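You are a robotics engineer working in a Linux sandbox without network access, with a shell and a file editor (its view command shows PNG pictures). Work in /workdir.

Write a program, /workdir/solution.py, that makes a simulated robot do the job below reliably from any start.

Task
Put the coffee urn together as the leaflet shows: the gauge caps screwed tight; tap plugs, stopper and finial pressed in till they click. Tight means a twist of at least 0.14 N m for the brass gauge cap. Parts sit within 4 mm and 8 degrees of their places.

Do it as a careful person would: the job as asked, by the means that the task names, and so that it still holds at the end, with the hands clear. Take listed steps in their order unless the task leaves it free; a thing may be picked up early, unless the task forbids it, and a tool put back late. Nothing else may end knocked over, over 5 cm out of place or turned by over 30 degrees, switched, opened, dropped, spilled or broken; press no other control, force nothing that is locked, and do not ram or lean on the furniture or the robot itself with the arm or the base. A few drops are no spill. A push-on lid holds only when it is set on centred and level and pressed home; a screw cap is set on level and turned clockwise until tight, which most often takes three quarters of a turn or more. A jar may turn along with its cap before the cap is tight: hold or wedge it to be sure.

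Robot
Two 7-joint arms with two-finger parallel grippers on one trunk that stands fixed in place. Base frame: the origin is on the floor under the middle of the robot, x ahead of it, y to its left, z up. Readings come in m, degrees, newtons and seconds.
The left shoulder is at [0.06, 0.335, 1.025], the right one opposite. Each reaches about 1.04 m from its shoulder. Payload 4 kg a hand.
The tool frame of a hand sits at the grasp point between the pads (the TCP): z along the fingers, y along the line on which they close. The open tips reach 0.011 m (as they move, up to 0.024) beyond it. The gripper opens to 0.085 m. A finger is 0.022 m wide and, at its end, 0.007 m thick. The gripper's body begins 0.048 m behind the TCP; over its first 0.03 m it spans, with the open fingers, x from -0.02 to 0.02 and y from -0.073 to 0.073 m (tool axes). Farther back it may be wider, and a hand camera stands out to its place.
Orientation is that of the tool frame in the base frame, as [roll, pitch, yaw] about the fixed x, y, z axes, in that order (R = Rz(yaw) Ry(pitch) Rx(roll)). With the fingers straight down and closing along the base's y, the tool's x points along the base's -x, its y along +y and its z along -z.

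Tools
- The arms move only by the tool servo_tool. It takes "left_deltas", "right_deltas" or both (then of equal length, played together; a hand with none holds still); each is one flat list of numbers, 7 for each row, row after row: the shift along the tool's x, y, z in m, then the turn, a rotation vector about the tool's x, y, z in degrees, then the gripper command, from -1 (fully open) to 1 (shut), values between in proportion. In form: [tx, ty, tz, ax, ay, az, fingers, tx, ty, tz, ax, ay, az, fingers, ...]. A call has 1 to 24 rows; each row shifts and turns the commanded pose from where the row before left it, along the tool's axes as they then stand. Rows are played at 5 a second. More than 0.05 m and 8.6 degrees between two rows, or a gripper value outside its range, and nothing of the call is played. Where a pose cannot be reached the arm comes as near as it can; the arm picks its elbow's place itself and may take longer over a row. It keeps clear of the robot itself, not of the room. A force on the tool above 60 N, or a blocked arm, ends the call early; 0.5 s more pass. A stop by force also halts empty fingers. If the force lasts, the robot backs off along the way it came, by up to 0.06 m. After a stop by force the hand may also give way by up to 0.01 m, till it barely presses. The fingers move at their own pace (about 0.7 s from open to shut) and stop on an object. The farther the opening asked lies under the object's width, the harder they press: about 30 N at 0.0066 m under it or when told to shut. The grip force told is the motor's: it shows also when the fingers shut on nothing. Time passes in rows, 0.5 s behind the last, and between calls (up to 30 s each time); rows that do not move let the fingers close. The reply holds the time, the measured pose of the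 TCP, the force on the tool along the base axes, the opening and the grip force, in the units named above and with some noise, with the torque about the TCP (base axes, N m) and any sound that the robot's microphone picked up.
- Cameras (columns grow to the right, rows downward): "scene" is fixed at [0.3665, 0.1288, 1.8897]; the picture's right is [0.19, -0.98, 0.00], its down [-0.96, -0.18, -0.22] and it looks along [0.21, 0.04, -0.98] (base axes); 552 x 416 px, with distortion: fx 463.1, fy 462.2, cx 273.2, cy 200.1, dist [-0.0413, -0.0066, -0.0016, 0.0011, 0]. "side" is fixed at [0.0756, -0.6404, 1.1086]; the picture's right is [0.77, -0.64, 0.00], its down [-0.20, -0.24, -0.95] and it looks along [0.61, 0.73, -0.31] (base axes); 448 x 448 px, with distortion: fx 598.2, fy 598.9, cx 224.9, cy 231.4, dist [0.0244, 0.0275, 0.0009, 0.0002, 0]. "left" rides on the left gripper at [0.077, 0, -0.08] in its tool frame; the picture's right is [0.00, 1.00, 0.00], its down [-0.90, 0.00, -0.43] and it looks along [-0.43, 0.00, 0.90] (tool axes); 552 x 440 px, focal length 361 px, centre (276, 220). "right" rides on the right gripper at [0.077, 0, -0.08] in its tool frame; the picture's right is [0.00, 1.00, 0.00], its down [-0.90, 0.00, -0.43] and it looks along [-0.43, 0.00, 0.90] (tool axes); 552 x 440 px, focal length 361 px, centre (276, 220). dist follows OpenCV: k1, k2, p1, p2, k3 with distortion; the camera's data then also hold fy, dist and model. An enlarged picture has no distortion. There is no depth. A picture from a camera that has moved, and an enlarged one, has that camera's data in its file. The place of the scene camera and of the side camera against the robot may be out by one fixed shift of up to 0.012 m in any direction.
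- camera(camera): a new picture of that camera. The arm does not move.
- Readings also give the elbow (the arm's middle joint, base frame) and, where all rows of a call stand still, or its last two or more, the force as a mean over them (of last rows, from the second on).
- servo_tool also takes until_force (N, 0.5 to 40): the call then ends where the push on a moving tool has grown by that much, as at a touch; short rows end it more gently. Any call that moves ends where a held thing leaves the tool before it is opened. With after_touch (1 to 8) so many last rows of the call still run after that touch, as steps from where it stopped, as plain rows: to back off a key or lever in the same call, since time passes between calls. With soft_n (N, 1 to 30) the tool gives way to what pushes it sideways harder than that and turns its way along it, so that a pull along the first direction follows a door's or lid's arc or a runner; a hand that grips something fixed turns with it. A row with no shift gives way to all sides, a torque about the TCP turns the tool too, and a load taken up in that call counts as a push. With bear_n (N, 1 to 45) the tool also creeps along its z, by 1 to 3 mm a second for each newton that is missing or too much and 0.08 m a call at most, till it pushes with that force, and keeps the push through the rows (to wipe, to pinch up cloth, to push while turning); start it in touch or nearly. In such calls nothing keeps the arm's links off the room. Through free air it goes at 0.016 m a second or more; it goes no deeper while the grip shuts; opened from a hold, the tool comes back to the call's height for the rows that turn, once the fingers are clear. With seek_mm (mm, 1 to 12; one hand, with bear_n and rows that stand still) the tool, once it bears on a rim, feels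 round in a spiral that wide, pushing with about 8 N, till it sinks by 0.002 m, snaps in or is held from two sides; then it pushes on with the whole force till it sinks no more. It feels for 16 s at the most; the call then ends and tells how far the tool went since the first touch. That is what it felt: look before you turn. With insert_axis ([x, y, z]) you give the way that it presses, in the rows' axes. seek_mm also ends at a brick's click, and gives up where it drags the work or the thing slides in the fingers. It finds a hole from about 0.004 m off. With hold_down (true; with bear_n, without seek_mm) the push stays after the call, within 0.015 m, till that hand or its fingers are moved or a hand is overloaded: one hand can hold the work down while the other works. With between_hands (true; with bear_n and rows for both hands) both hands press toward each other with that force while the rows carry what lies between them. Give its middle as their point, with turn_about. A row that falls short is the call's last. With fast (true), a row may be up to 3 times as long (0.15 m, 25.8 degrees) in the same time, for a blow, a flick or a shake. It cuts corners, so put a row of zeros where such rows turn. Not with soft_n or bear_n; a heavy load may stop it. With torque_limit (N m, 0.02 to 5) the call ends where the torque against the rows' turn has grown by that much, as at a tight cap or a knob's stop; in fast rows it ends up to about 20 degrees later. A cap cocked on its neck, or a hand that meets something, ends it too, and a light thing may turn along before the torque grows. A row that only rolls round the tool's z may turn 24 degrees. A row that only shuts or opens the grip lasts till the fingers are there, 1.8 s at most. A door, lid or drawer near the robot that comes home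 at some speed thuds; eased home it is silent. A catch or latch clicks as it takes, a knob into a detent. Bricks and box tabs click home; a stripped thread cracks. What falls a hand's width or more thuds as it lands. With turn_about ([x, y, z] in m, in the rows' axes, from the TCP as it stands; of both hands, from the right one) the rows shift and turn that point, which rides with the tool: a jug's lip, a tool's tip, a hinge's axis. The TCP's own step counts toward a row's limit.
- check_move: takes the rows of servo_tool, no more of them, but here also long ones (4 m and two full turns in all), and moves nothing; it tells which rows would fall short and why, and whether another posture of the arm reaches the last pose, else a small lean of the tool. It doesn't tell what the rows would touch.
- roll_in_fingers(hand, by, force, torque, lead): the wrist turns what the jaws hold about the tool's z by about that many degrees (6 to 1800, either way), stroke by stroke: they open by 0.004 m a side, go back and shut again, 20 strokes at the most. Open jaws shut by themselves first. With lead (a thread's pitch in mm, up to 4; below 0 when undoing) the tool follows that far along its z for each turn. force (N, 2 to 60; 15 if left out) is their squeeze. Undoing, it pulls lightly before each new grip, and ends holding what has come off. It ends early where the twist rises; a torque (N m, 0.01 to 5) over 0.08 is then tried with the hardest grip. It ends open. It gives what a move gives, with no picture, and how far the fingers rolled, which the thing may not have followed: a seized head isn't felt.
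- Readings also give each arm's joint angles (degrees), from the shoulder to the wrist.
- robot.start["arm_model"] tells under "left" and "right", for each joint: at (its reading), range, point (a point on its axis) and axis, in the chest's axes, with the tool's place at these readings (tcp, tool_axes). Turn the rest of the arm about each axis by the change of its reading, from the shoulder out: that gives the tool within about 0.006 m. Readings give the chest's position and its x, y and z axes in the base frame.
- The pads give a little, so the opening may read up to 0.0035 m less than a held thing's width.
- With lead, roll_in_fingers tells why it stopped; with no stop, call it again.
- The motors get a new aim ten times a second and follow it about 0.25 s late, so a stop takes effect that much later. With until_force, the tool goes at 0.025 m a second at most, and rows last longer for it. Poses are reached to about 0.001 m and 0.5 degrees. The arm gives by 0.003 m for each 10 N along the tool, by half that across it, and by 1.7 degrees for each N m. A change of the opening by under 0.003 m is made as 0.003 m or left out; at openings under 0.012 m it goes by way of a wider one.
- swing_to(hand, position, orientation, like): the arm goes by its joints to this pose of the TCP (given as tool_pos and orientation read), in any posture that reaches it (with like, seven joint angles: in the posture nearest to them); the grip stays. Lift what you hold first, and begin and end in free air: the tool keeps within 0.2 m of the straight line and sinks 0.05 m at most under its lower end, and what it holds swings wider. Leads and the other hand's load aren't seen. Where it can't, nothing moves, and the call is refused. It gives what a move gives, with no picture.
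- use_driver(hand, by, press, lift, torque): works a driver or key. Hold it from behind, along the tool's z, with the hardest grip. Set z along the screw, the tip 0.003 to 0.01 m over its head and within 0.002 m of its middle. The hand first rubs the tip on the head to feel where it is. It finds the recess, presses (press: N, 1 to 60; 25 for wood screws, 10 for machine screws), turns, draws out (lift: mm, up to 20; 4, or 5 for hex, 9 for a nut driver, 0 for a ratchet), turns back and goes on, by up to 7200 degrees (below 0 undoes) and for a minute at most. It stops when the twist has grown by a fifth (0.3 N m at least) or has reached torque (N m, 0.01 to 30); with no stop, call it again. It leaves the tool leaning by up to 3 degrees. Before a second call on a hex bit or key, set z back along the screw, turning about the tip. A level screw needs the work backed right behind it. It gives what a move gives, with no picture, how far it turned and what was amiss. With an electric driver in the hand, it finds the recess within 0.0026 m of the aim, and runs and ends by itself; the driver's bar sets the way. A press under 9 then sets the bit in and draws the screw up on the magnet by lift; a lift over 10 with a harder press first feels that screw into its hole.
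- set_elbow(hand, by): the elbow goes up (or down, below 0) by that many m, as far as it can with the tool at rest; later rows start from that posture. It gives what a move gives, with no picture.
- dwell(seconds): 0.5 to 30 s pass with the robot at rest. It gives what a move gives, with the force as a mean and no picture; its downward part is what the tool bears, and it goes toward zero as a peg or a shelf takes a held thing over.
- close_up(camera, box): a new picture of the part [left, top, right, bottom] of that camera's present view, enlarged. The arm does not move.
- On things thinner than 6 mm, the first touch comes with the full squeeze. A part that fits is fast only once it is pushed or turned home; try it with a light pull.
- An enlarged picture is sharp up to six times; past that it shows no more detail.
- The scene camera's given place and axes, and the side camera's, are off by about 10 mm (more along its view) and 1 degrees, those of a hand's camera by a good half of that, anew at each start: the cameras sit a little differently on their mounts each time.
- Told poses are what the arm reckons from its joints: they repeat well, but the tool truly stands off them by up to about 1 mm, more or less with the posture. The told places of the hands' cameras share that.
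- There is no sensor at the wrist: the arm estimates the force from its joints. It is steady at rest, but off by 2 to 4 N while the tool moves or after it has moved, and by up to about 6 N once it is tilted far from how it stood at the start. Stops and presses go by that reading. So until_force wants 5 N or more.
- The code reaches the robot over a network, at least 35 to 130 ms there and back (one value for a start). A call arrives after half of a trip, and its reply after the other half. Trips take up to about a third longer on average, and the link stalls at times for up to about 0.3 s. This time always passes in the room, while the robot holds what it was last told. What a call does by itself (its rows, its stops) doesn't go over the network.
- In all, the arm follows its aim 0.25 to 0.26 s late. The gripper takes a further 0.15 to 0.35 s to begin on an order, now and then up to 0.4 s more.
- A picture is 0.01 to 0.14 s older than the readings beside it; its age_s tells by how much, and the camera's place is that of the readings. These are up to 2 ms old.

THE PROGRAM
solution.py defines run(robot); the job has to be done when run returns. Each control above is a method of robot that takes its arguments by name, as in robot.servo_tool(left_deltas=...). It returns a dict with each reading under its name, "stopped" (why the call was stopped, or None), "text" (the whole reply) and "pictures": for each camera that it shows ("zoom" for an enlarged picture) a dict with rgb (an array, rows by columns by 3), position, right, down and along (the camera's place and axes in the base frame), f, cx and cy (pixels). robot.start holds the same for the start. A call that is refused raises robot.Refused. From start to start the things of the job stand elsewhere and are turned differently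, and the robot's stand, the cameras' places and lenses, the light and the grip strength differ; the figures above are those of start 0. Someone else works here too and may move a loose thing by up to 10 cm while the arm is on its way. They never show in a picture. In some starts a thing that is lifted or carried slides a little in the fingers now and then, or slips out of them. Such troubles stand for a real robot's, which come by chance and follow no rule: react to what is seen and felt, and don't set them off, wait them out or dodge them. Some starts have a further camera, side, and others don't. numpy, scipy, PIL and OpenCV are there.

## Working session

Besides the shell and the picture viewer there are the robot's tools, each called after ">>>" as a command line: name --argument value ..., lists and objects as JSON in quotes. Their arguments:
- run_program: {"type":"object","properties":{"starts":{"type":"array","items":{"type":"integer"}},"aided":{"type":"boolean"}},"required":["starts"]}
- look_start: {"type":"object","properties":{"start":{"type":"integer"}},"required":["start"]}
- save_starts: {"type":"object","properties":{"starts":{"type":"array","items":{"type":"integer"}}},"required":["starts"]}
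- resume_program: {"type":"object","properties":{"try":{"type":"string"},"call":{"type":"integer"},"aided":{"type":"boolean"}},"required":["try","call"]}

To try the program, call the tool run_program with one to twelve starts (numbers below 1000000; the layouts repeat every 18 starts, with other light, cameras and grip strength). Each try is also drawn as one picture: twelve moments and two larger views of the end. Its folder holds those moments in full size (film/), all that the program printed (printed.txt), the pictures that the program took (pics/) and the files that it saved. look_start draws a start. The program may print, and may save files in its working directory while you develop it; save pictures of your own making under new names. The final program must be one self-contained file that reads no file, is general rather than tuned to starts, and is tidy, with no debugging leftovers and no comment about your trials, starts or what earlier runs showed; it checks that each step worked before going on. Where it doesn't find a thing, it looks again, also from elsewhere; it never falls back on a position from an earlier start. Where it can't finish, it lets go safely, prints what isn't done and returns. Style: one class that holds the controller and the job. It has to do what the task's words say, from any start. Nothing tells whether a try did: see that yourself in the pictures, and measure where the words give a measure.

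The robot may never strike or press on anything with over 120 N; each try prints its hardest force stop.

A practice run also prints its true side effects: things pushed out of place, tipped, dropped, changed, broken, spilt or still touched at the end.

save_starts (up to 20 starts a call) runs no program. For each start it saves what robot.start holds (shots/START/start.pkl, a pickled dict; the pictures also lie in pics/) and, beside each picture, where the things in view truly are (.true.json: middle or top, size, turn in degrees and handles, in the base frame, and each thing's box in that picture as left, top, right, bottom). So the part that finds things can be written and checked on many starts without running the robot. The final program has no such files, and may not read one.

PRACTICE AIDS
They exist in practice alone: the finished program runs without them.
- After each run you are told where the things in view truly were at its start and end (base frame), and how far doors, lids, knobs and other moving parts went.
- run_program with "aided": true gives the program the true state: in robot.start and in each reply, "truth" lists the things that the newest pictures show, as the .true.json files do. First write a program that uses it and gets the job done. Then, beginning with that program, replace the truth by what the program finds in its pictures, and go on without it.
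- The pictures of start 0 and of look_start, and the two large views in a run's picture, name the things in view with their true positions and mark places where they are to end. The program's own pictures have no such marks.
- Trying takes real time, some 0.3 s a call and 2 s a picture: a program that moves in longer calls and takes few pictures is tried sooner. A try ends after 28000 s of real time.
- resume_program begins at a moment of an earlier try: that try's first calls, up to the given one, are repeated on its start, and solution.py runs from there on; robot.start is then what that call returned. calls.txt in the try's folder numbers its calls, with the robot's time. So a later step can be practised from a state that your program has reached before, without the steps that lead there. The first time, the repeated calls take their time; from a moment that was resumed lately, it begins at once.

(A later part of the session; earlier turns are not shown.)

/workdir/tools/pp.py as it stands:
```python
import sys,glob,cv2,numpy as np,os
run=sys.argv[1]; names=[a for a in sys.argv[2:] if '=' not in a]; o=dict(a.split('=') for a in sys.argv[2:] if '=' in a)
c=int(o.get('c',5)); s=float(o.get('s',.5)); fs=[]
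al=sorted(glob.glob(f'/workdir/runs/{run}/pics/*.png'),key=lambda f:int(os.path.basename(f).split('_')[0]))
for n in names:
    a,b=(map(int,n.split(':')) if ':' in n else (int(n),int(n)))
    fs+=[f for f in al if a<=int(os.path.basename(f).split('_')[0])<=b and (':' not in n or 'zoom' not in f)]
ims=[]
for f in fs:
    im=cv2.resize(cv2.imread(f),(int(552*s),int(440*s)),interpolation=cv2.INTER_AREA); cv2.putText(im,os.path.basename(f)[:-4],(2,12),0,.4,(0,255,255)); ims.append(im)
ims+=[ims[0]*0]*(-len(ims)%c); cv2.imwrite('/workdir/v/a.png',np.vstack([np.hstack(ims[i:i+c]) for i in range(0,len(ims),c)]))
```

View /workdir/v/a.png

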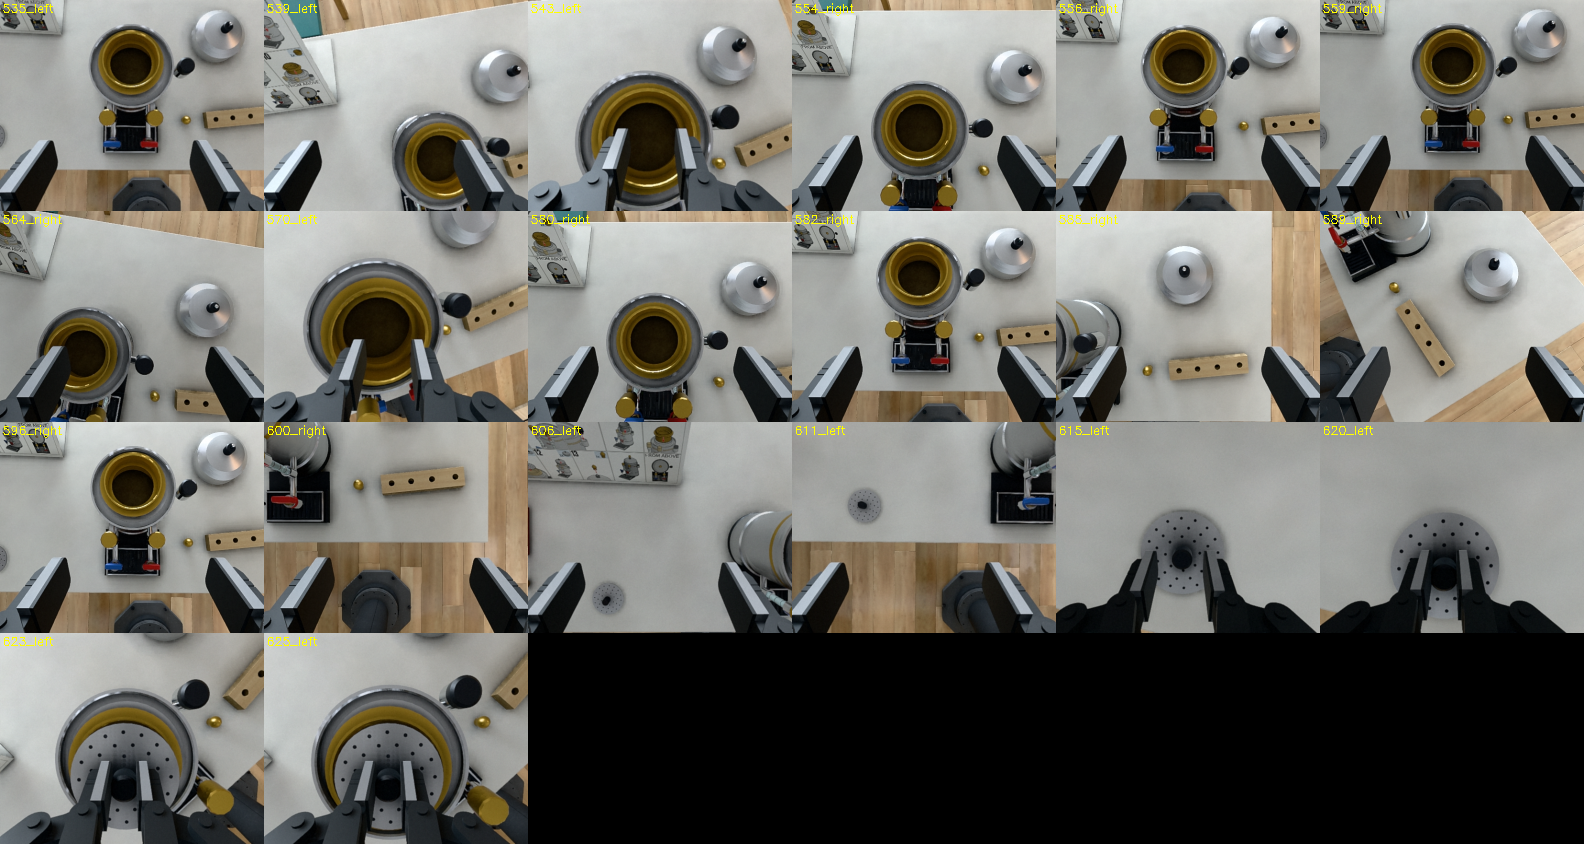

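```bash
cd /workdir; python3 tools/pp.py 086_start204 500:539 c=5 s=0.56; ls runs/086_start204/pics | grep png | awk -F_ '$1>=500 && $1<=570' | tr '\n' ' '; cat src/d_robot.py | sed -n '/def take_stock/,$p' | head -230
```

```text
502_left.png 504_left.png 511_left.png 513_left.png 516_left.png 520_left.png 523_left.png 524_zoom.png 525_zoom.png 528_left.png 529_zoom.png 532_left.png 535_left.png 536_zoom.png 539_left.png 540_zoom.png 543_left.png 554_right.png 556_right.png 559_right.png 560_zoom.png 561_zoom.png 564_right.png 565_zoom.png 570_left.png     def take_stock(self, view):
        """Forgets loose things that have left their places, and searches for the missing ones that have not fallen."""
        for thing in [thing for thing in self.things if not thing.seated and thing is not self.held]:
            if share_in_sight(view, SHAPES[thing.kind], thing.pose, self.obstacles(thing)) > 0.5:
                quality = self.follow(view, thing, 2)[1]
                if quality < 0.6 * SURE[thing.kind]:
                    quality = self.follow(self.look_closer(view, apply(thing.pose, skin_of(thing.kind))), thing, 3)[1]
                if quality < 0.6 * SURE[thing.kind]:
                    self.note('gone', thing.kind, quality)  #DEV
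                    self.forget(thing)
        for kind in [kind for kind in SURE if self.missing(kind) and kind not in self.fallen]:
            tried = []
            for score, pose in self.candidates(view, kind):
                if not self.missing(kind) or len(tried) > 5 or score < 0.08:
                    break
                if all(gap_between(pose, other)[0] > 8 for other in tried) and self.vacant(kind, pose):
                    tried.append(pose)
                    self.confirm(view, kind, pose)

    def confirm(self, view, kind, guess):
        """Enters a candidate among the known things if a closer look bears it out."""
        thing, reach = SimpleNamespace(kind=kind, seated=False), 1.6 if kind in RACK_FEET else 4.5
        pose, rough = self.settle(view, thing, guess, reach)
        if rough < 0.6 * SURE[kind] or share_in_sight(view, SHAPES[kind], pose, self.obstacles()) < 0.4:
            return
        close = self.look_closer(view, apply(pose, skin_of(kind)))
        thing.pose, quality = self.settle(close, thing, guess if kind in RACK_FEET else pose, reach)
        bars = [self.settle(close, SimpleNamespace(kind=rival), pose, reach)[1] + lead
                for rival, lead in RIVALS.get(kind, ())]
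        self.note('confirm', kind, thing.pose[:3, 3], rough, quality, bars, self.true(kind, thing.pose))  #DEV
        if quality > max([SURE[kind], *bars]):
            self.things.append(thing)

    def clues(self, view, kind):
        """Points at which the view shows something unknown that may be a part of this kind, the clearest first."""
        colour, radius, eye = FALLEN_SHAPES[kind].colour, radius_of(kind), eye_of(view)
        floor = np.stack(np.meshgrid(np.arange(*TABLE.x, 3.0), np.arange(*TABLE.y, 3.0), self.table), -1)[:, :, 0]
        signs = np.linalg.norm(edge_field(view, 4), axis=2) + 0.2 if colour == 'grey' else colour_mask(view, colour)
        cells = sample(signs, pixels(view, np.eye(4), floor)) > 0.5
        alike = [(form, pose) for form, pose in self.obstacles() if colour in ('grey', 'black', form.colour)
                 or (colour, form.colour) in (('brass', 'wood'), ('orange', 'brass'), ('green', 'greenish'))]
        cells[cells] = ~screened(floor[cells], eye, [(view.gripper, view.tool), LEAFLET_STAND, *alike], 3)
        weights, points = cv2.GaussianBlur(cells.astype(np.float32), (0, 0), radius / 6) * cells, []
        while len(points) < 5 and weights.max() > 0.015:
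            spot = floor.reshape(-1, 3)[weights.argmax()]
            weights[np.linalg.norm(floor - spot, axis=2) < radius + 15] = 0
            ray = np.linspace(spot, eye, 120)
            points.append(ray[min(screened(ray, eye, self.obstacles(), 0).sum() + int(min(radius, 25) / 5), 80)])
        return points

    def search_fallen(self, view, kind):
        """Searches for a part that may lie in any way: at the clues, where it seems to stand, and at its seat."""
        form, middle, radius = FALLEN_SHAPES[kind], middle_of(kind), radius_of(kind)
        if kind == 'glass' and any(self.search_hole(view, place) for place in self.rack_places(kind)):
            return
        poses = [pose for _, pose in self.candidates(view, kind)[:8] if self.vacant(kind, pose)][:1]
        poses += [shifted(self.one_of(base).pose @ seat, UP * 10) for part, base, seat in LEAFLET if part == kind]
        taken = [apply(thing.pose, middle) for thing in self.things if thing.kind == kind]
        step, reach, leads = search_step(kind), min(radius + 3, 36), []
        for point in [apply(pose, middle) for pose in poses] + self.clues(view, kind):
            if (all(np.linalg.norm(point - other) > reach * 0.7 + 6 for other in taken)
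                    and share_in_sight(view, form, pose_of(point - middle)) > 0.3):
                taken.append(point)
                region = point + grid((1, 1, 1), 1) * (radius + 10)
                close = self.look_closer(view, region)
                anchors = [pose_of(point - rotation @ middle, rotation) for rotation in orientations(kind)]
                guesses = scan(close, form, anchors, grid((reach, reach, 0), step), step)[:40]
                self.note('lead', kind, point, guesses and guesses[0][0], guesses and self.true(kind, guesses[0][1]))  #DEV
                if guesses and guesses[0][0] > 0.1:
                    leads.append(SimpleNamespace(close=close, region=region, guesses=guesses))
        for lead in sorted(leads, key=lambda lead: -lead.guesses[0][0])[:3]:
            if self.examine(view, kind, lead):
                break

    def search_seat(self, hand, kind, seat):
        """Searches for a part that has dropped into its seat, or stands close by it."""
        self.fingers[hand] = 85.0
        self.travel(hand, self.stance(hand, (*seat[:2, 3], self.table + 470), 0, 35))
        part = SimpleNamespace(kind=kind, seated=False, pose=seat)
        self.things.append(part)
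        part.pose, quality = self.inspect(hand, part)
        if quality < max(SURE[kind], 1.25 * SURE_SEATED):
            self.forget(part)

    def search_hole(self, view, place):
        """Searches for a glass that has dropped back into a hole of the rack and may lean there."""
        form, others = altered(SHAPES['glass'], colour='green'), self.obstacles()
        if not self.vacant('glass', place) or share_in_sight(view, form, place, others) < 0.4:
            return False
        close = self.look_closer(view, apply(place, [*circle(104, 35), (0, 0, 0)]))
        anchors = [nudged(place, np.r_[0, 0, 0, turn], UP * 10) for turn in grid((16, 16, 0), 1.5)]
        for score, pose in scan(close, form, anchors, grid((1, 1, 0), 1), 1.5, others)[:1]:
            self.note('hole', score, lean_of(pose), self.true('glass', pose))  #DEV
            if score > 0.09:
                self.things.append(SimpleNamespace(kind='glass', seated=False, pose=pose))
                return True
        return False

    def examine(self, view, kind, lead):
        """Looks at a lead from a second viewpoint; enters the part among the known things if both views bear it out."""
        form, guess = FALLEN_SHAPES[kind], lead.guesses[0][1]

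        def worth(stance):
            other = altered(view, tool=stance)
            rays = np.array([eye_of(view), eye_of(other)]) - guess[:3, 3]
            spread = np.linalg.norm(np.cross(*rays)) / np.linalg.norm(rays, axis=1).prod()
            return share_in_sight(other, form, guess, self.obstacles()) * min(spread, 0.4)

        def merit(fit):
            return plausibility(views, kind, fit, NO_SHIFT, 1, self.table)[0] + 0.15 * self.could_rest(kind, fit)

        second = self.look_from(view.hand, max(self.viewpoints(view.hand), key=worth))
        views = lead.close, self.look_closer(second, lead.region)
        pose = max(fit_freely(views, kind, lead.guesses, self.table), key=merit)
        qualities = [likeness(each, form, pose, self.obstacles())
                     * min(1, 2.5 * share_in_sight(each, form, pose, self.obstacles())) for each in views]
        for each, quality in zip(views, qualities): self.mark(each, form, pose, self.obstacles(), quality)  #DEV
        pose = self.brought_to_rest(kind, pose, eye_of(view))
        self.note('examined', kind, apply(pose, middle_of(kind)), lean_of(pose), qualities, self.could_rest(kind, pose), self.true(kind, pose))  #DEV
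        sure = SURE_FALLEN[kind]
        found = np.mean(qualities) > sure and min(qualities) > 0.6 * sure and self.could_rest(kind, pose)
        if found:
            self.things.append(SimpleNamespace(kind=kind, seated=False, pose=pose))
        return found

    def brought_to_rest(self, kind, pose, eye):
        """A measured pose, set right where it is near a lean at which the part rests, or near its floor."""
        lean = min((0, *LEANS.get(kind, ())), key=lambda lean: abs(lean - lean_of(pose)))
        if abs(lean - lean_of(pose)) < 1 + np.degrees(1 / radius_of(kind)):
            axis = np.cross(UP, pose[:3, 2]) @ pose[:3, :3]
            turn = axis / (np.linalg.norm(axis) + 1e-9) * (lean - lean_of(pose))
            pose = nudged(pose, np.r_[0, 0, 0, turn], middle_of(kind))
        holes = [place for place in self.rack_places(kind) if gap_between(place, pose)[0] < 12 and lean_of(pose) < 20]
        height = apply(pose, skin_of(kind))[:, 2].min() - (holes[0][2, 3] if holes else self.table)
        sight = apply(pose, middle_of(kind)) - eye
        if -5 < height < 2.5 or holes and height < 2.5:
            return shifted(pose, -sight / sight[2] * height)
        for raised in (shifted(pose, sight / sight[2] * rise) for rise in np.arange(0, 4.1, 0.5)):
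            if self.gaps(skin_of(kind), [raised], self.obstacles(), 1).min() > -0.3:
                return raised
        return pose

    def could_rest(self, kind, pose):
        """Whether a part with this pose would touch the table or a known thing, and lie inside of neither."""
        points, middle = apply(pose, skin_of(kind)), apply(pose, middle_of(kind))
        gaps = [points[:, 2].min() - self.table]
        for thing in self.things:
            gap = min(gaps_to(SHAPES[thing.kind], apply(inverse(thing.pose), points), 6), default=6)
            if thing.kind == kind and np.linalg.norm(apply(thing.pose, middle_of(kind)) - middle) < 8:
                return False
            gaps.append(max(gap, 0) if thing.kind == 'rack' and kind in RACK_FEET and lean_of(pose) < 25 else gap)
        return -5 < min(gaps) < 6

    def carry_along(self, base, pose):
        """Enters a thing's new pose; what sits on the urn goes along with it."""
        change = pose @ inverse(base.pose)
        for thing in [thing for thing in self.things if thing.seated] if base.kind == 'urn' else [base]:
            thing.pose = change @ thing.pose

    def forget(self, thing, fallen=False):
        if fallen:
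            self.fallen.add(thing.kind)
        self.last_seen[thing.kind] = thing.pose[1, 3]
        self.things = [other for other in self.things if other is not thing]
```

View /workdir/v/a.png

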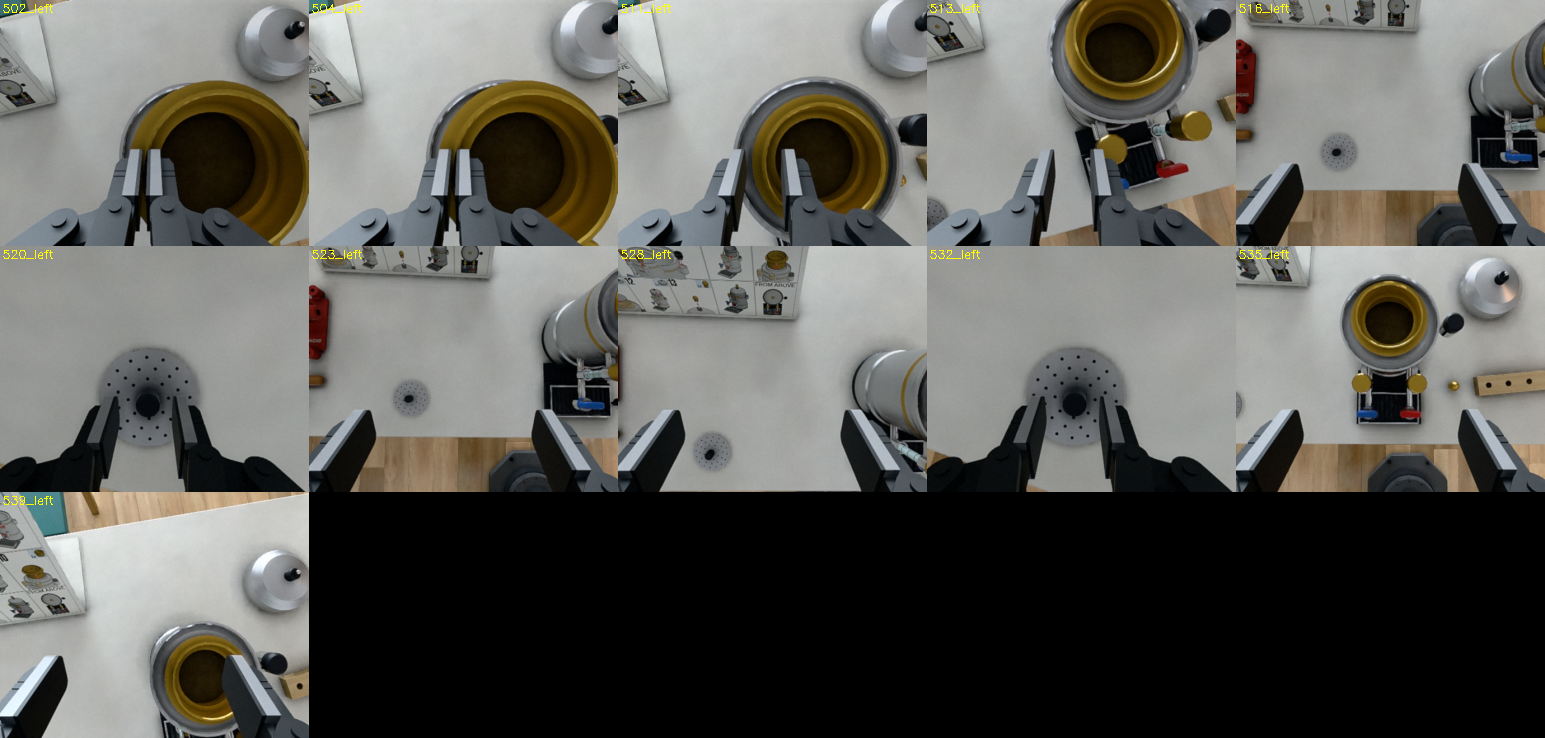

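```bash
cd /workdir; cat src/c_vision.py
```

```text
# ---------------------------------------------------------------- finding shapes in pictures

def developed(rgb, white):
    """A picture's tones for finding edges, and its hues. The fourth tone is the faint green by which glass shows."""
    logs = np.log((cv2.GaussianBlur(rgb.astype(np.float32), (0, 0), 0.7) + 6) / (white + 6))
    hues = np.dstack([logs[..., 0] - logs[..., 1], logs[..., 1] - logs[..., 2], logs.max(2)])
    green = np.clip(-0.03 - hues[..., 0], 0, 0.08) * np.clip(hues[..., 2] + 1.4, 0, 1)
    tone = np.dstack([np.sqrt(rgb / 255 + 0.01), 2 * green]).astype(np.float32)
    return dict(rgb=rgb, hues=hues, tone=tone, smooth=cv2.GaussianBlur(tone, (0, 0), 0.7), fields={})


def eye_of(view):
    return apply(view.tool, view.mount[:3, 3])


def pixels(view, pose, points):
    seen = apply(inverse(view.tool @ view.mount) @ pose, points)
    return view.centre + view.f * seen[..., :2] / np.maximum(seen[..., 2:], 1.0)


def pixel_size(view, pose):
    """Millimetres for a pixel at the place of the pose."""
    return max(apply(inverse(view.tool @ view.mount), pose[:3, 3])[2], 60.0) / view.f


def sample(image, places):
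    """The image at places (..., ..., 2); zero outside it."""
    return cv2.remap(image, (places - 0.5).astype(np.float32), None, cv2.INTER_LINEAR)


def framed(view, places, margin):
    """Which places lie inside the picture by the margin."""
    return ((places > margin) & (places < np.subtract(view.rgb.shape[1::-1], margin))).all(-1)


def screened(points, eye, others, margin):
    """Which points any of the others, given as (shape, pose) and grown by the margin, hide from the eye."""
    result = np.zeros(len(points), bool)
    for form, pose in others:
        result |= hidden(form, apply(inverse(pose), points), apply(inverse(pose), eye), margin)
    return result


def in_sight(view, form, pose, points, others):
    """Which points of the shape show in the picture; others are (shape, pose) that may hide them."""
    screens = [(form, pose), (view.gripper, view.tool), *others]
    return framed(view, pixels(view, pose, points), 4) & ~screened(apply(pose, points), eye_of(view), screens, -0.4)


def outline(view, form, pose, spacing, others=()):
    """The edge points of the shape that show in the picture, and their normals there."""
    eye = apply(inverse(pose), eye_of(view))
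    points, directions = edge_points(form, eye, spacing)
    seen = in_sight(view, form, pose, points, others)
    points, directions = points[seen], directions[seen]
    along = pixels(view, pose, points + 0.1 * directions) - pixels(view, pose, points)
    along /= np.linalg.norm(along, axis=1, keepdims=True) + 1e-12
    return points, along[:, ::-1] * (1, -1)


def edge_field(view, step):
    """Edge direction (as a doubled angle) times a saturating strength, for a search in steps of so many pixels."""
    step = round(max(step, 0.7) * 2) / 2
    if step not in view.fields:
        sigma = max(0.7, step / 3)
        tone = cv2.GaussianBlur(view.tone, (0, 0), sigma)
        gx, gy = (cv2.Sobel(tone, cv2.CV_32F, dx, 1 - dx, scale=(sigma + 0.5) / 8) for dx in (1, 0))
        xx, yy, xy = ((a * b).sum(2) for a, b in ((gx, gx), (gy, gy), (gx, gy)))
        field = np.dstack([xx - yy, 2 * xy]) / (xx + yy + EDGE_CONTRAST ** 2)[..., None]
        view.fields[step] = cv2.GaussianBlur(field, (0, 0), step / 2.5)
    return view.fields[step]


def match(view, form, pose, shifts, step, others=()):
    """How well the picture's edges agree with the shape at the pose, for each shift along its axes."""
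    scale = pixel_size(view, pose)
    points, normals = outline(view, form, pose, max(2 * step, 4 * scale), others)
    if len(points) < 12:
        return np.zeros(len(shifts))
    doubled = np.c_[normals[:, 0] ** 2 - normals[:, 1] ** 2, 2 * normals[:, 0] * normals[:, 1]]
    found = sample(edge_field(view, step / scale), pixels(view, pose, points + shifts[:, None]))
    return np.einsum('snk,nk->s', found, doubled) / len(points)


def colour_mask(view, colour):
    """One where the picture shows the colour, zero elsewhere."""
    if colour not in view.fields:
        low, high = np.array(COLOURS[colour]).T
        view.fields[colour] = ((view.hues > low) & (view.hues < high)).all(2).astype(np.float32)
    return view.fields[colour]


def tint(view, form, pose, shifts, others=()):
    """The share of the shape's spots that show its colour, for each shift along its axes."""
    spots = form.spots[in_sight(view, form, pose, form.spots, others)]
    if len(spots) == 0:
        return np.ones(len(shifts))
    return sample(colour_mask(view, form.colour), pixels(view, pose, spots + shifts[:, None])).mean(1)


def agreement(view, form, pose, shifts, step, others=()):
    """How well edges and colours together bear out the shape, for each shift along its axes."""
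    return match(view, form, pose, shifts, step, others) * (1 + tint(view, form, pose, shifts, others))


def grid(reach, step):
    """Shifts up to the reach along each of three axes."""
    axes = [np.arange(-(r // step), r // step + 1) * step for r in reach]
    return np.stack(np.meshgrid(*axes), -1).reshape(-1, 3).astype(float)


def best_first(scored):
    return sorted(scored, key=lambda item: -item[0])


def scan(view, form, anchors, shifts, step, others=(), peaks=1):
    """The likeliest poses of the shape around each anchor (shifts along the base's axes), the best first."""
    found = []
    for anchor in anchors:
        own = shifts @ anchor[:3, :3]
        share = tint(view, form, anchor, own, others)
        own, share = own[share > 0.4], share[share > 0.4]
        scores = match(view, form, anchor, own, step, others) * share if len(own) else share
        for _ in range(peaks):
            if scores.max(initial=0) > 0:
                best = own[scores.argmax()]
                found.append((scores.max(), anchor @ pose_of(best)))
                scores[np.linalg.norm(own - best, axis=1) < 15] = 0
    return best_first(found)


def home_in(view, form, pose, reach, step, turn=(0, 0, 0), others=(), pivot=(0, 0, 0)):
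    """The best pose within a reach along the shape's axes and a turn either way, in ever finer steps."""
    reach, turn = np.array(reach, float), np.array(turn, float)
    size = np.linalg.norm(edge_points(form, UP * 1000, 6)[0] - pivot, axis=1).max()
    while True:
        shifts, turn_step = grid(reach, step), np.degrees(1.5 * step / size)
        count = int(np.linalg.norm(turn) / turn_step + 0.5)
        trials = [nudged(pose, np.r_[0, 0, 0, turn * k / max(count, 1)], pivot) for k in range(-count, count + 1)]
        scores = np.array([agreement(view, form, trial, shifts, step, others) for trial in trials])
        best, shift = np.unravel_index(scores.argmax(), scores.shape)
        pose = trials[best] @ pose_of(shifts[shift])
        if step < 1.5 * pixel_size(view, pose) or step < 0.7:
            return pose
        turn *= min(1, turn_step / (np.linalg.norm(turn) + 1e-9))
        reach, step = np.minimum(reach, 1.01 * step), step / 2


def likeness(view, form, pose, others=()):
    """From 0 to 1: how well the picture's edges and colours bear out the shape at this pose."""
    edges = match(view, form, pose, NO_SHIFT, max(1.5 * pixel_size(view, pose), 0.6), others)[0]
    return edges * min(1.0, 0.1 + 1.3 * tint(view, form, pose, NO_SHIFT, others)[0])


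def share_in_sight(view, form, pose, others=()):
    """The share of the shape's edges that neither the picture's border nor another thing hides."""
    eye = apply(inverse(pose), eye_of(view))
    points = edge_points(form, eye, 4)[0]
    return in_sight(view, form, pose, points, others).sum() / max((~hidden(form, points, eye, -0.4)).sum(), 1)


def nearest_edges(view, form, pose, reach, others=()):
    """For each edge point of the shape, the clearest edge of the picture within reach (mm) across it."""
    scale = pixel_size(view, pose)
    points, normals = outline(view, form, pose, 4 * scale, others)
    if len(points) == 0:
        return SimpleNamespace(points=points, normals=normals, places=normals, scale=scale)
    places = pixels(view, pose, points)
    width = max(1.5, reach / scale)
    offsets = np.arange(-width - 1, width + 1.01, 0.5)
    across = places[:, None] + offsets[:, None] * normals[:, None]
    along = (normals[:, ::-1] * (1, -1))[:, None]
    profile = sum(sample(view.smooth, across + k * along) for k in (-1.5, 0, 1.5)) / 3
    slope, offsets = np.linalg.norm(profile[:, 2:] - profile[:, :-2], axis=2), offsets[1:-1]
    before, here, after = slope[:, :-2], slope[:, 1:-1], slope[:, 2:]
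    merit = np.where((here >= before) & (here > after), here, 0) * np.exp(-(offsets[1:-1] / width) ** 2)
    best = np.arange(len(points)), merit.argmax(1)
    bend = before[best] - 2 * here[best] + after[best] - 1e-9
    offset = offsets[1:-1][best[1]] + np.clip(0.25 * (before[best] - after[best]) / bend, -0.25, 0.25)
    clear = merit.max(1) > 0.6 * EDGE_CONTRAST
    return SimpleNamespace(points=points[clear], normals=normals[clear], scale=scale,
                           places=(places + offset[:, None] * normals)[clear])


def misfit(view, pose, edges):
    """Millimetres by which each edge point lies beside its edge in the picture."""
    return ((pixels(view, pose, edges.points) - edges.places) * edges.normals).sum(1) * edges.scale


def robust_step(residuals, values, spreads, tolerance):
    """One outlier-proof least-squares step; each value is drawn toward zero by its spread."""
    start = residuals(values)
    free = np.flatnonzero(spreads)
    slopes = np.array([residuals(values + 0.01 * np.eye(len(values))[k]) - start for k in free]).T / 0.01
    prior = 1 / np.asarray(spreads, float)[free] ** 2
    change = np.zeros(len(free))
    for _ in range(8):
        weights = 1 / (1 + ((start + slopes @ change) / tolerance) ** 2) ** 2 / EDGE_NOISE ** 2
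        change = -np.linalg.solve((slopes.T * weights) @ slopes + np.diag(prior),
                                  slopes.T @ (weights * start) + prior * values[free])
    values = values.copy()
    values[free] += change
    return values


def refine(views, form, pose, spreads, others=(), pivot=(0, 0, 0), reaches=(1.0, 0.7, 0.5)):
    """The pose fitted to the edges in the pictures; the spreads tell how freely it may shift and turn."""
    def misfits(change):
        return np.concatenate([misfit(view, nudged(pose, change, pivot), own) for view, own in zip(views, edges)])

    change = np.zeros(6)
    for reach in reaches:
        edges = [nearest_edges(view, form, nudged(pose, change, pivot), reach, others) for view in views]
        if sum(len(own.points) for own in edges) < 8:
            return pose
        change = robust_step(misfits, change, spreads, max(reach, 1.5 * edges[0].scale) / 2)
    return nudged(pose, change, pivot)


def find_fingers(views, width):
    """The pose in which the fingers appear in the first view, by their edges in all views laid over it."""
    view = altered(views[0], smooth=np.mean([view.smooth for view in views], 0))
    light, pose, sight = view.smooth[..., :3].mean(2), view.tool, view.mount[:3, 2]

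    def contrast(trial, shifts, inset):
        inside, outside = (pixels(view, trial, finger_edges(width, way) + shifts[:, None]) for way in (inset, -inset))
        steps, seen = np.clip(sample(light, inside) - sample(light, outside), -0.1, 0.1), framed(view, outside, 2)
        return np.where(seen, steps, 0.05).mean(1)

    for reach, step, inset, turns in (((20, 18, 27), 1.5, 1.8, [0]), ((4, 4, 4), 0.5, 1.0, np.arange(-2, 2.1, 0.5)),
                                      ((1.5, 1.5, 1.5), 0.25, 0.4, np.arange(-0.6, 0.7, 0.2))):
        shifts = grid(reach, step)
        trials = [nudged(pose, np.r_[0, 0, 0, sight * turn]) for turn in turns]
        scores = np.array([contrast(trial, shifts, inset) for trial in trials])
        best, shift = np.unravel_index(scores.argmax(), scores.shape)
        pose = trials[best] @ pose_of(shifts[shift])
    return refine([altered(view, gripper=shape())], view.gripper, pose, [3, 3, 3, 1, 1, 1], reaches=(0.7, 0.5, 0.4))


def fit_in_fingers(view, form, known, others, wide):
    """The pose of a held part that may have slid since it was known, and its likeness."""
    spot = apply(inverse(known) @ view.tool, (0, 0, 12))
    sight = spot - apply(inverse(known) @ view.tool, view.mount[:3, 3])
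    sight /= np.linalg.norm(sight)
    across = np.cross(sight, (0, 1, 0))
    if wide:
        sway = 2.0 if abs(spot[1]) > 20 else 0.3
        spreads = [2, 0.4, 2, sway, 1.5, sway]
        starts = [home_in(view, form, known, (6, 0, 7.5), 1.5, (0, 0, 0), others, spot),
                  home_in(view, form, known, (4, 0, 4), 2, (3.5 * sway, 0, 0), others, spot)]
    else:
        spreads = [2, 0.4, 2, 0.3, 0.4, 0]
        shifts = np.outer(np.arange(-7, 7.1, 0.5), across)
        starts = [known @ pose_of(shifts[agreement(view, form, known, shifts, 1, others).argmax()])]
    fits = [refine([view], form, pose, spreads, others, spot) for pose in (known, *starts)]
    qualities = [likeness(view, form, pose, others) - 0.04 * (pose is not fits[0]) for pose in fits]
    pose = fits[np.argmax(qualities)]
    if not wide:  # A small part's size in the picture tells too little of its distance.
        pose = pose @ pose_of(sight * (sight @ (apply(inverse(pose) @ known, spot) - spot)))
    return pose, max(qualities)


def triangulate(first, second, form, pose, depths, others=()):
    """The pose as fitted in the first view, moved along the line of sight to where the second bears it out best."""
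    sight = pose[:3, 3] - eye_of(first)
    trials = [shifted(pose, sight / sight[2] * depth) for depth in depths]
    fits = [refine([second], form, trial, [0.4, 0.4, 0.1, 0, 0, 0], others, reaches=(0.5,)) for trial in trials]
    qualities = [likeness(second, form, fit, others) for fit in fits]
    return trials[np.argmax(qualities)], max(qualities)


def grid_sits(view, tray, pose, others):
    """Whether the black grid shows at this pose, with the tray's bright rim uncovered on all four sides of it."""
    black, shifts = colour_mask(view, 'black'), grid((2, 2, 0), 0.5)[:, None]
    covered = [sample(black, pixels(view, tray, np.linspace(*side, 16)[4:-4] + shifts)).mean(1).min()
               for side in frame(-68.5, 68.5, -34.5, 34.5, 20)]
    print('   rims', covered, tint(view, SHAPES['grid'], pose, np.zeros((1, 3)), others)[0])  #DEV
    return max(covered) < 0.6 and tint(view, SHAPES['grid'], pose, NO_SHIFT, others)[0] > 0.7


def plausibility(views, kind, pose, shifts, step, floor):
    """The views' agreement with a part for each shift along its axes, less where it would sink into the floor."""
    sunk = floor - 2 - apply(pose, skin_of(kind))[:, 2].min() - shifts @ pose[2, :3]
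    return sum(agreement(view, FALLEN_SHAPES[kind], pose, shifts, step) for view in views) - 0.04 * np.maximum(sunk, 0)


def climb(views, kind, pose, floor):
    """A part's pose, shifted and turned freely in ever finer steps for as long as the views bear it out better."""
    axes = np.eye(3)[:3 if kind in OBLONG else 2]
    step, swing = search_step(kind), np.degrees(1 / radius_of(kind))
    for _ in range(25):
        shifts, turns = grid((step,) * 3, step), np.r_[[(0, 0, 0)], axes, -axes] * step * swing
        trials = [nudged(pose, np.r_[0, 0, 0, turn], middle_of(kind)) for turn in turns]
        scores = np.array([plausibility(views, kind, trial, shifts, 1.5 * step, floor) for trial in trials])
        best, shift = np.unravel_index(scores.argmax(), scores.shape)
        if scores.max() > scores[0, len(shifts) // 2] + 0.005:
            pose = trials[best] @ pose_of(shifts[shift])
        elif step < 1:
            break
        else:
            step /= 2
    spreads = np.r_[1, 1, 1, swing * axes.sum(0)]
    return refine(views, SHAPES[kind], pose, spreads, pivot=middle_of(kind))


def resting_guesses(views, kind, point, floor):
    """Scored poses of a part at rest on the floor, near the first view's line of sight through a point."""
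    eye, step, guesses = eye_of(views[0]), search_step(kind), []
    for (_, rest), yaw in itertools.product(rests(kind), range(0, 360, 12)):
        spot = eye + (point - eye) * (floor + apply(rest, middle_of(kind))[2] - eye[2]) / (point[2] - eye[2])
        pose = upright(*spot[:2], floor, yaw) @ rest
        shifts = grid((2 * step, 2 * step, 0), step / 1.5) @ pose[:3, :3]
        scores = plausibility(views, kind, pose, shifts, step, floor)
        guesses.append((scores.max(), pose @ pose_of(shifts[scores.argmax()])))
    return guesses


def fit_freely(views, kind, guesses, floor):
    """Poses that two views bear out, from scored guesses that lack the depth in the first."""
    fits = []
    for score, pose in guesses:
        sight = middle_of(kind) - apply(inverse(pose), eye_of(views[0]))
        shifts = np.outer(np.arange(-1, 1, 0.03) * (radius_of(kind) + 15), sight / np.linalg.norm(sight))
        scores = plausibility(views[1:], kind, pose, shifts, search_step(kind), floor) / 2
        fits.append((score + scores.max(), pose @ pose_of(shifts[scores.argmax()])))
    resting = resting_guesses(views, kind, apply(guesses[0][1], middle_of(kind)), floor)
    return [climb(views, kind, pose, floor) for _, pose in best_first(fits)[:8] + best_first(resting)[:3]]


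def calibrate(views, urn_poses, fingers):
    """The camera's true seat on the hand and the urn's pose, from how the urn and the fingers appeared."""
    urn_marks = np.array(circle(198, 75, 4) + [(*at, z) for at in GAUGES for z in (116, 195)]
                         + [(*at, 108) for at in TAPS] + [(*FILLER, 186)])
    finger_marks = np.array([(10, y, z) for y in (-46, 46) for z in (-15, 8)])
    told, first = views[0].mount, upright(*urn_poses[0][:3, 3], yaw_of(urn_poses[0]))
    # The unknowns: shift and turn of the camera, shift and turn of the urn, and a roll of the fingers' fit.
    spreads = np.array([7, 7, 7, 0.8, 0.8, 0.8, 30, 30, 30, 0.1, 0.1, 10, 0.1])

    def errors(view, mount, pose, appeared, marks):
        change = pixels(altered(view, mount=mount), pose, marks) - pixels(view, appeared, marks)
        return change.ravel() * pixel_size(view, appeared @ pose_of(marks.mean(0)))

    def residuals(values):
        mount, urn = nudged(told, values[:6]), nudged(first, values[6:12])
        rolled = nudged(fingers, np.r_[0, 0, 0, told[:3, 2] * values[12]], finger_marks.mean(0))
        return np.concatenate([errors(view, mount, urn, pose, urn_marks) for view, pose in zip(views, urn_poses)]
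                              + 3 * [4 * errors(views[0], mount, views[0].tool, rolled, finger_marks)]
                              + [0.5 * values / spreads])

    fit = least_squares(residuals, np.zeros(13), loss='soft_l1', f_scale=1.0)
    return nudged(told, fit.x[:6]), nudged(first, fit.x[6:12]), np.sqrt(np.mean(fit.fun[:-13] ** 2))
```

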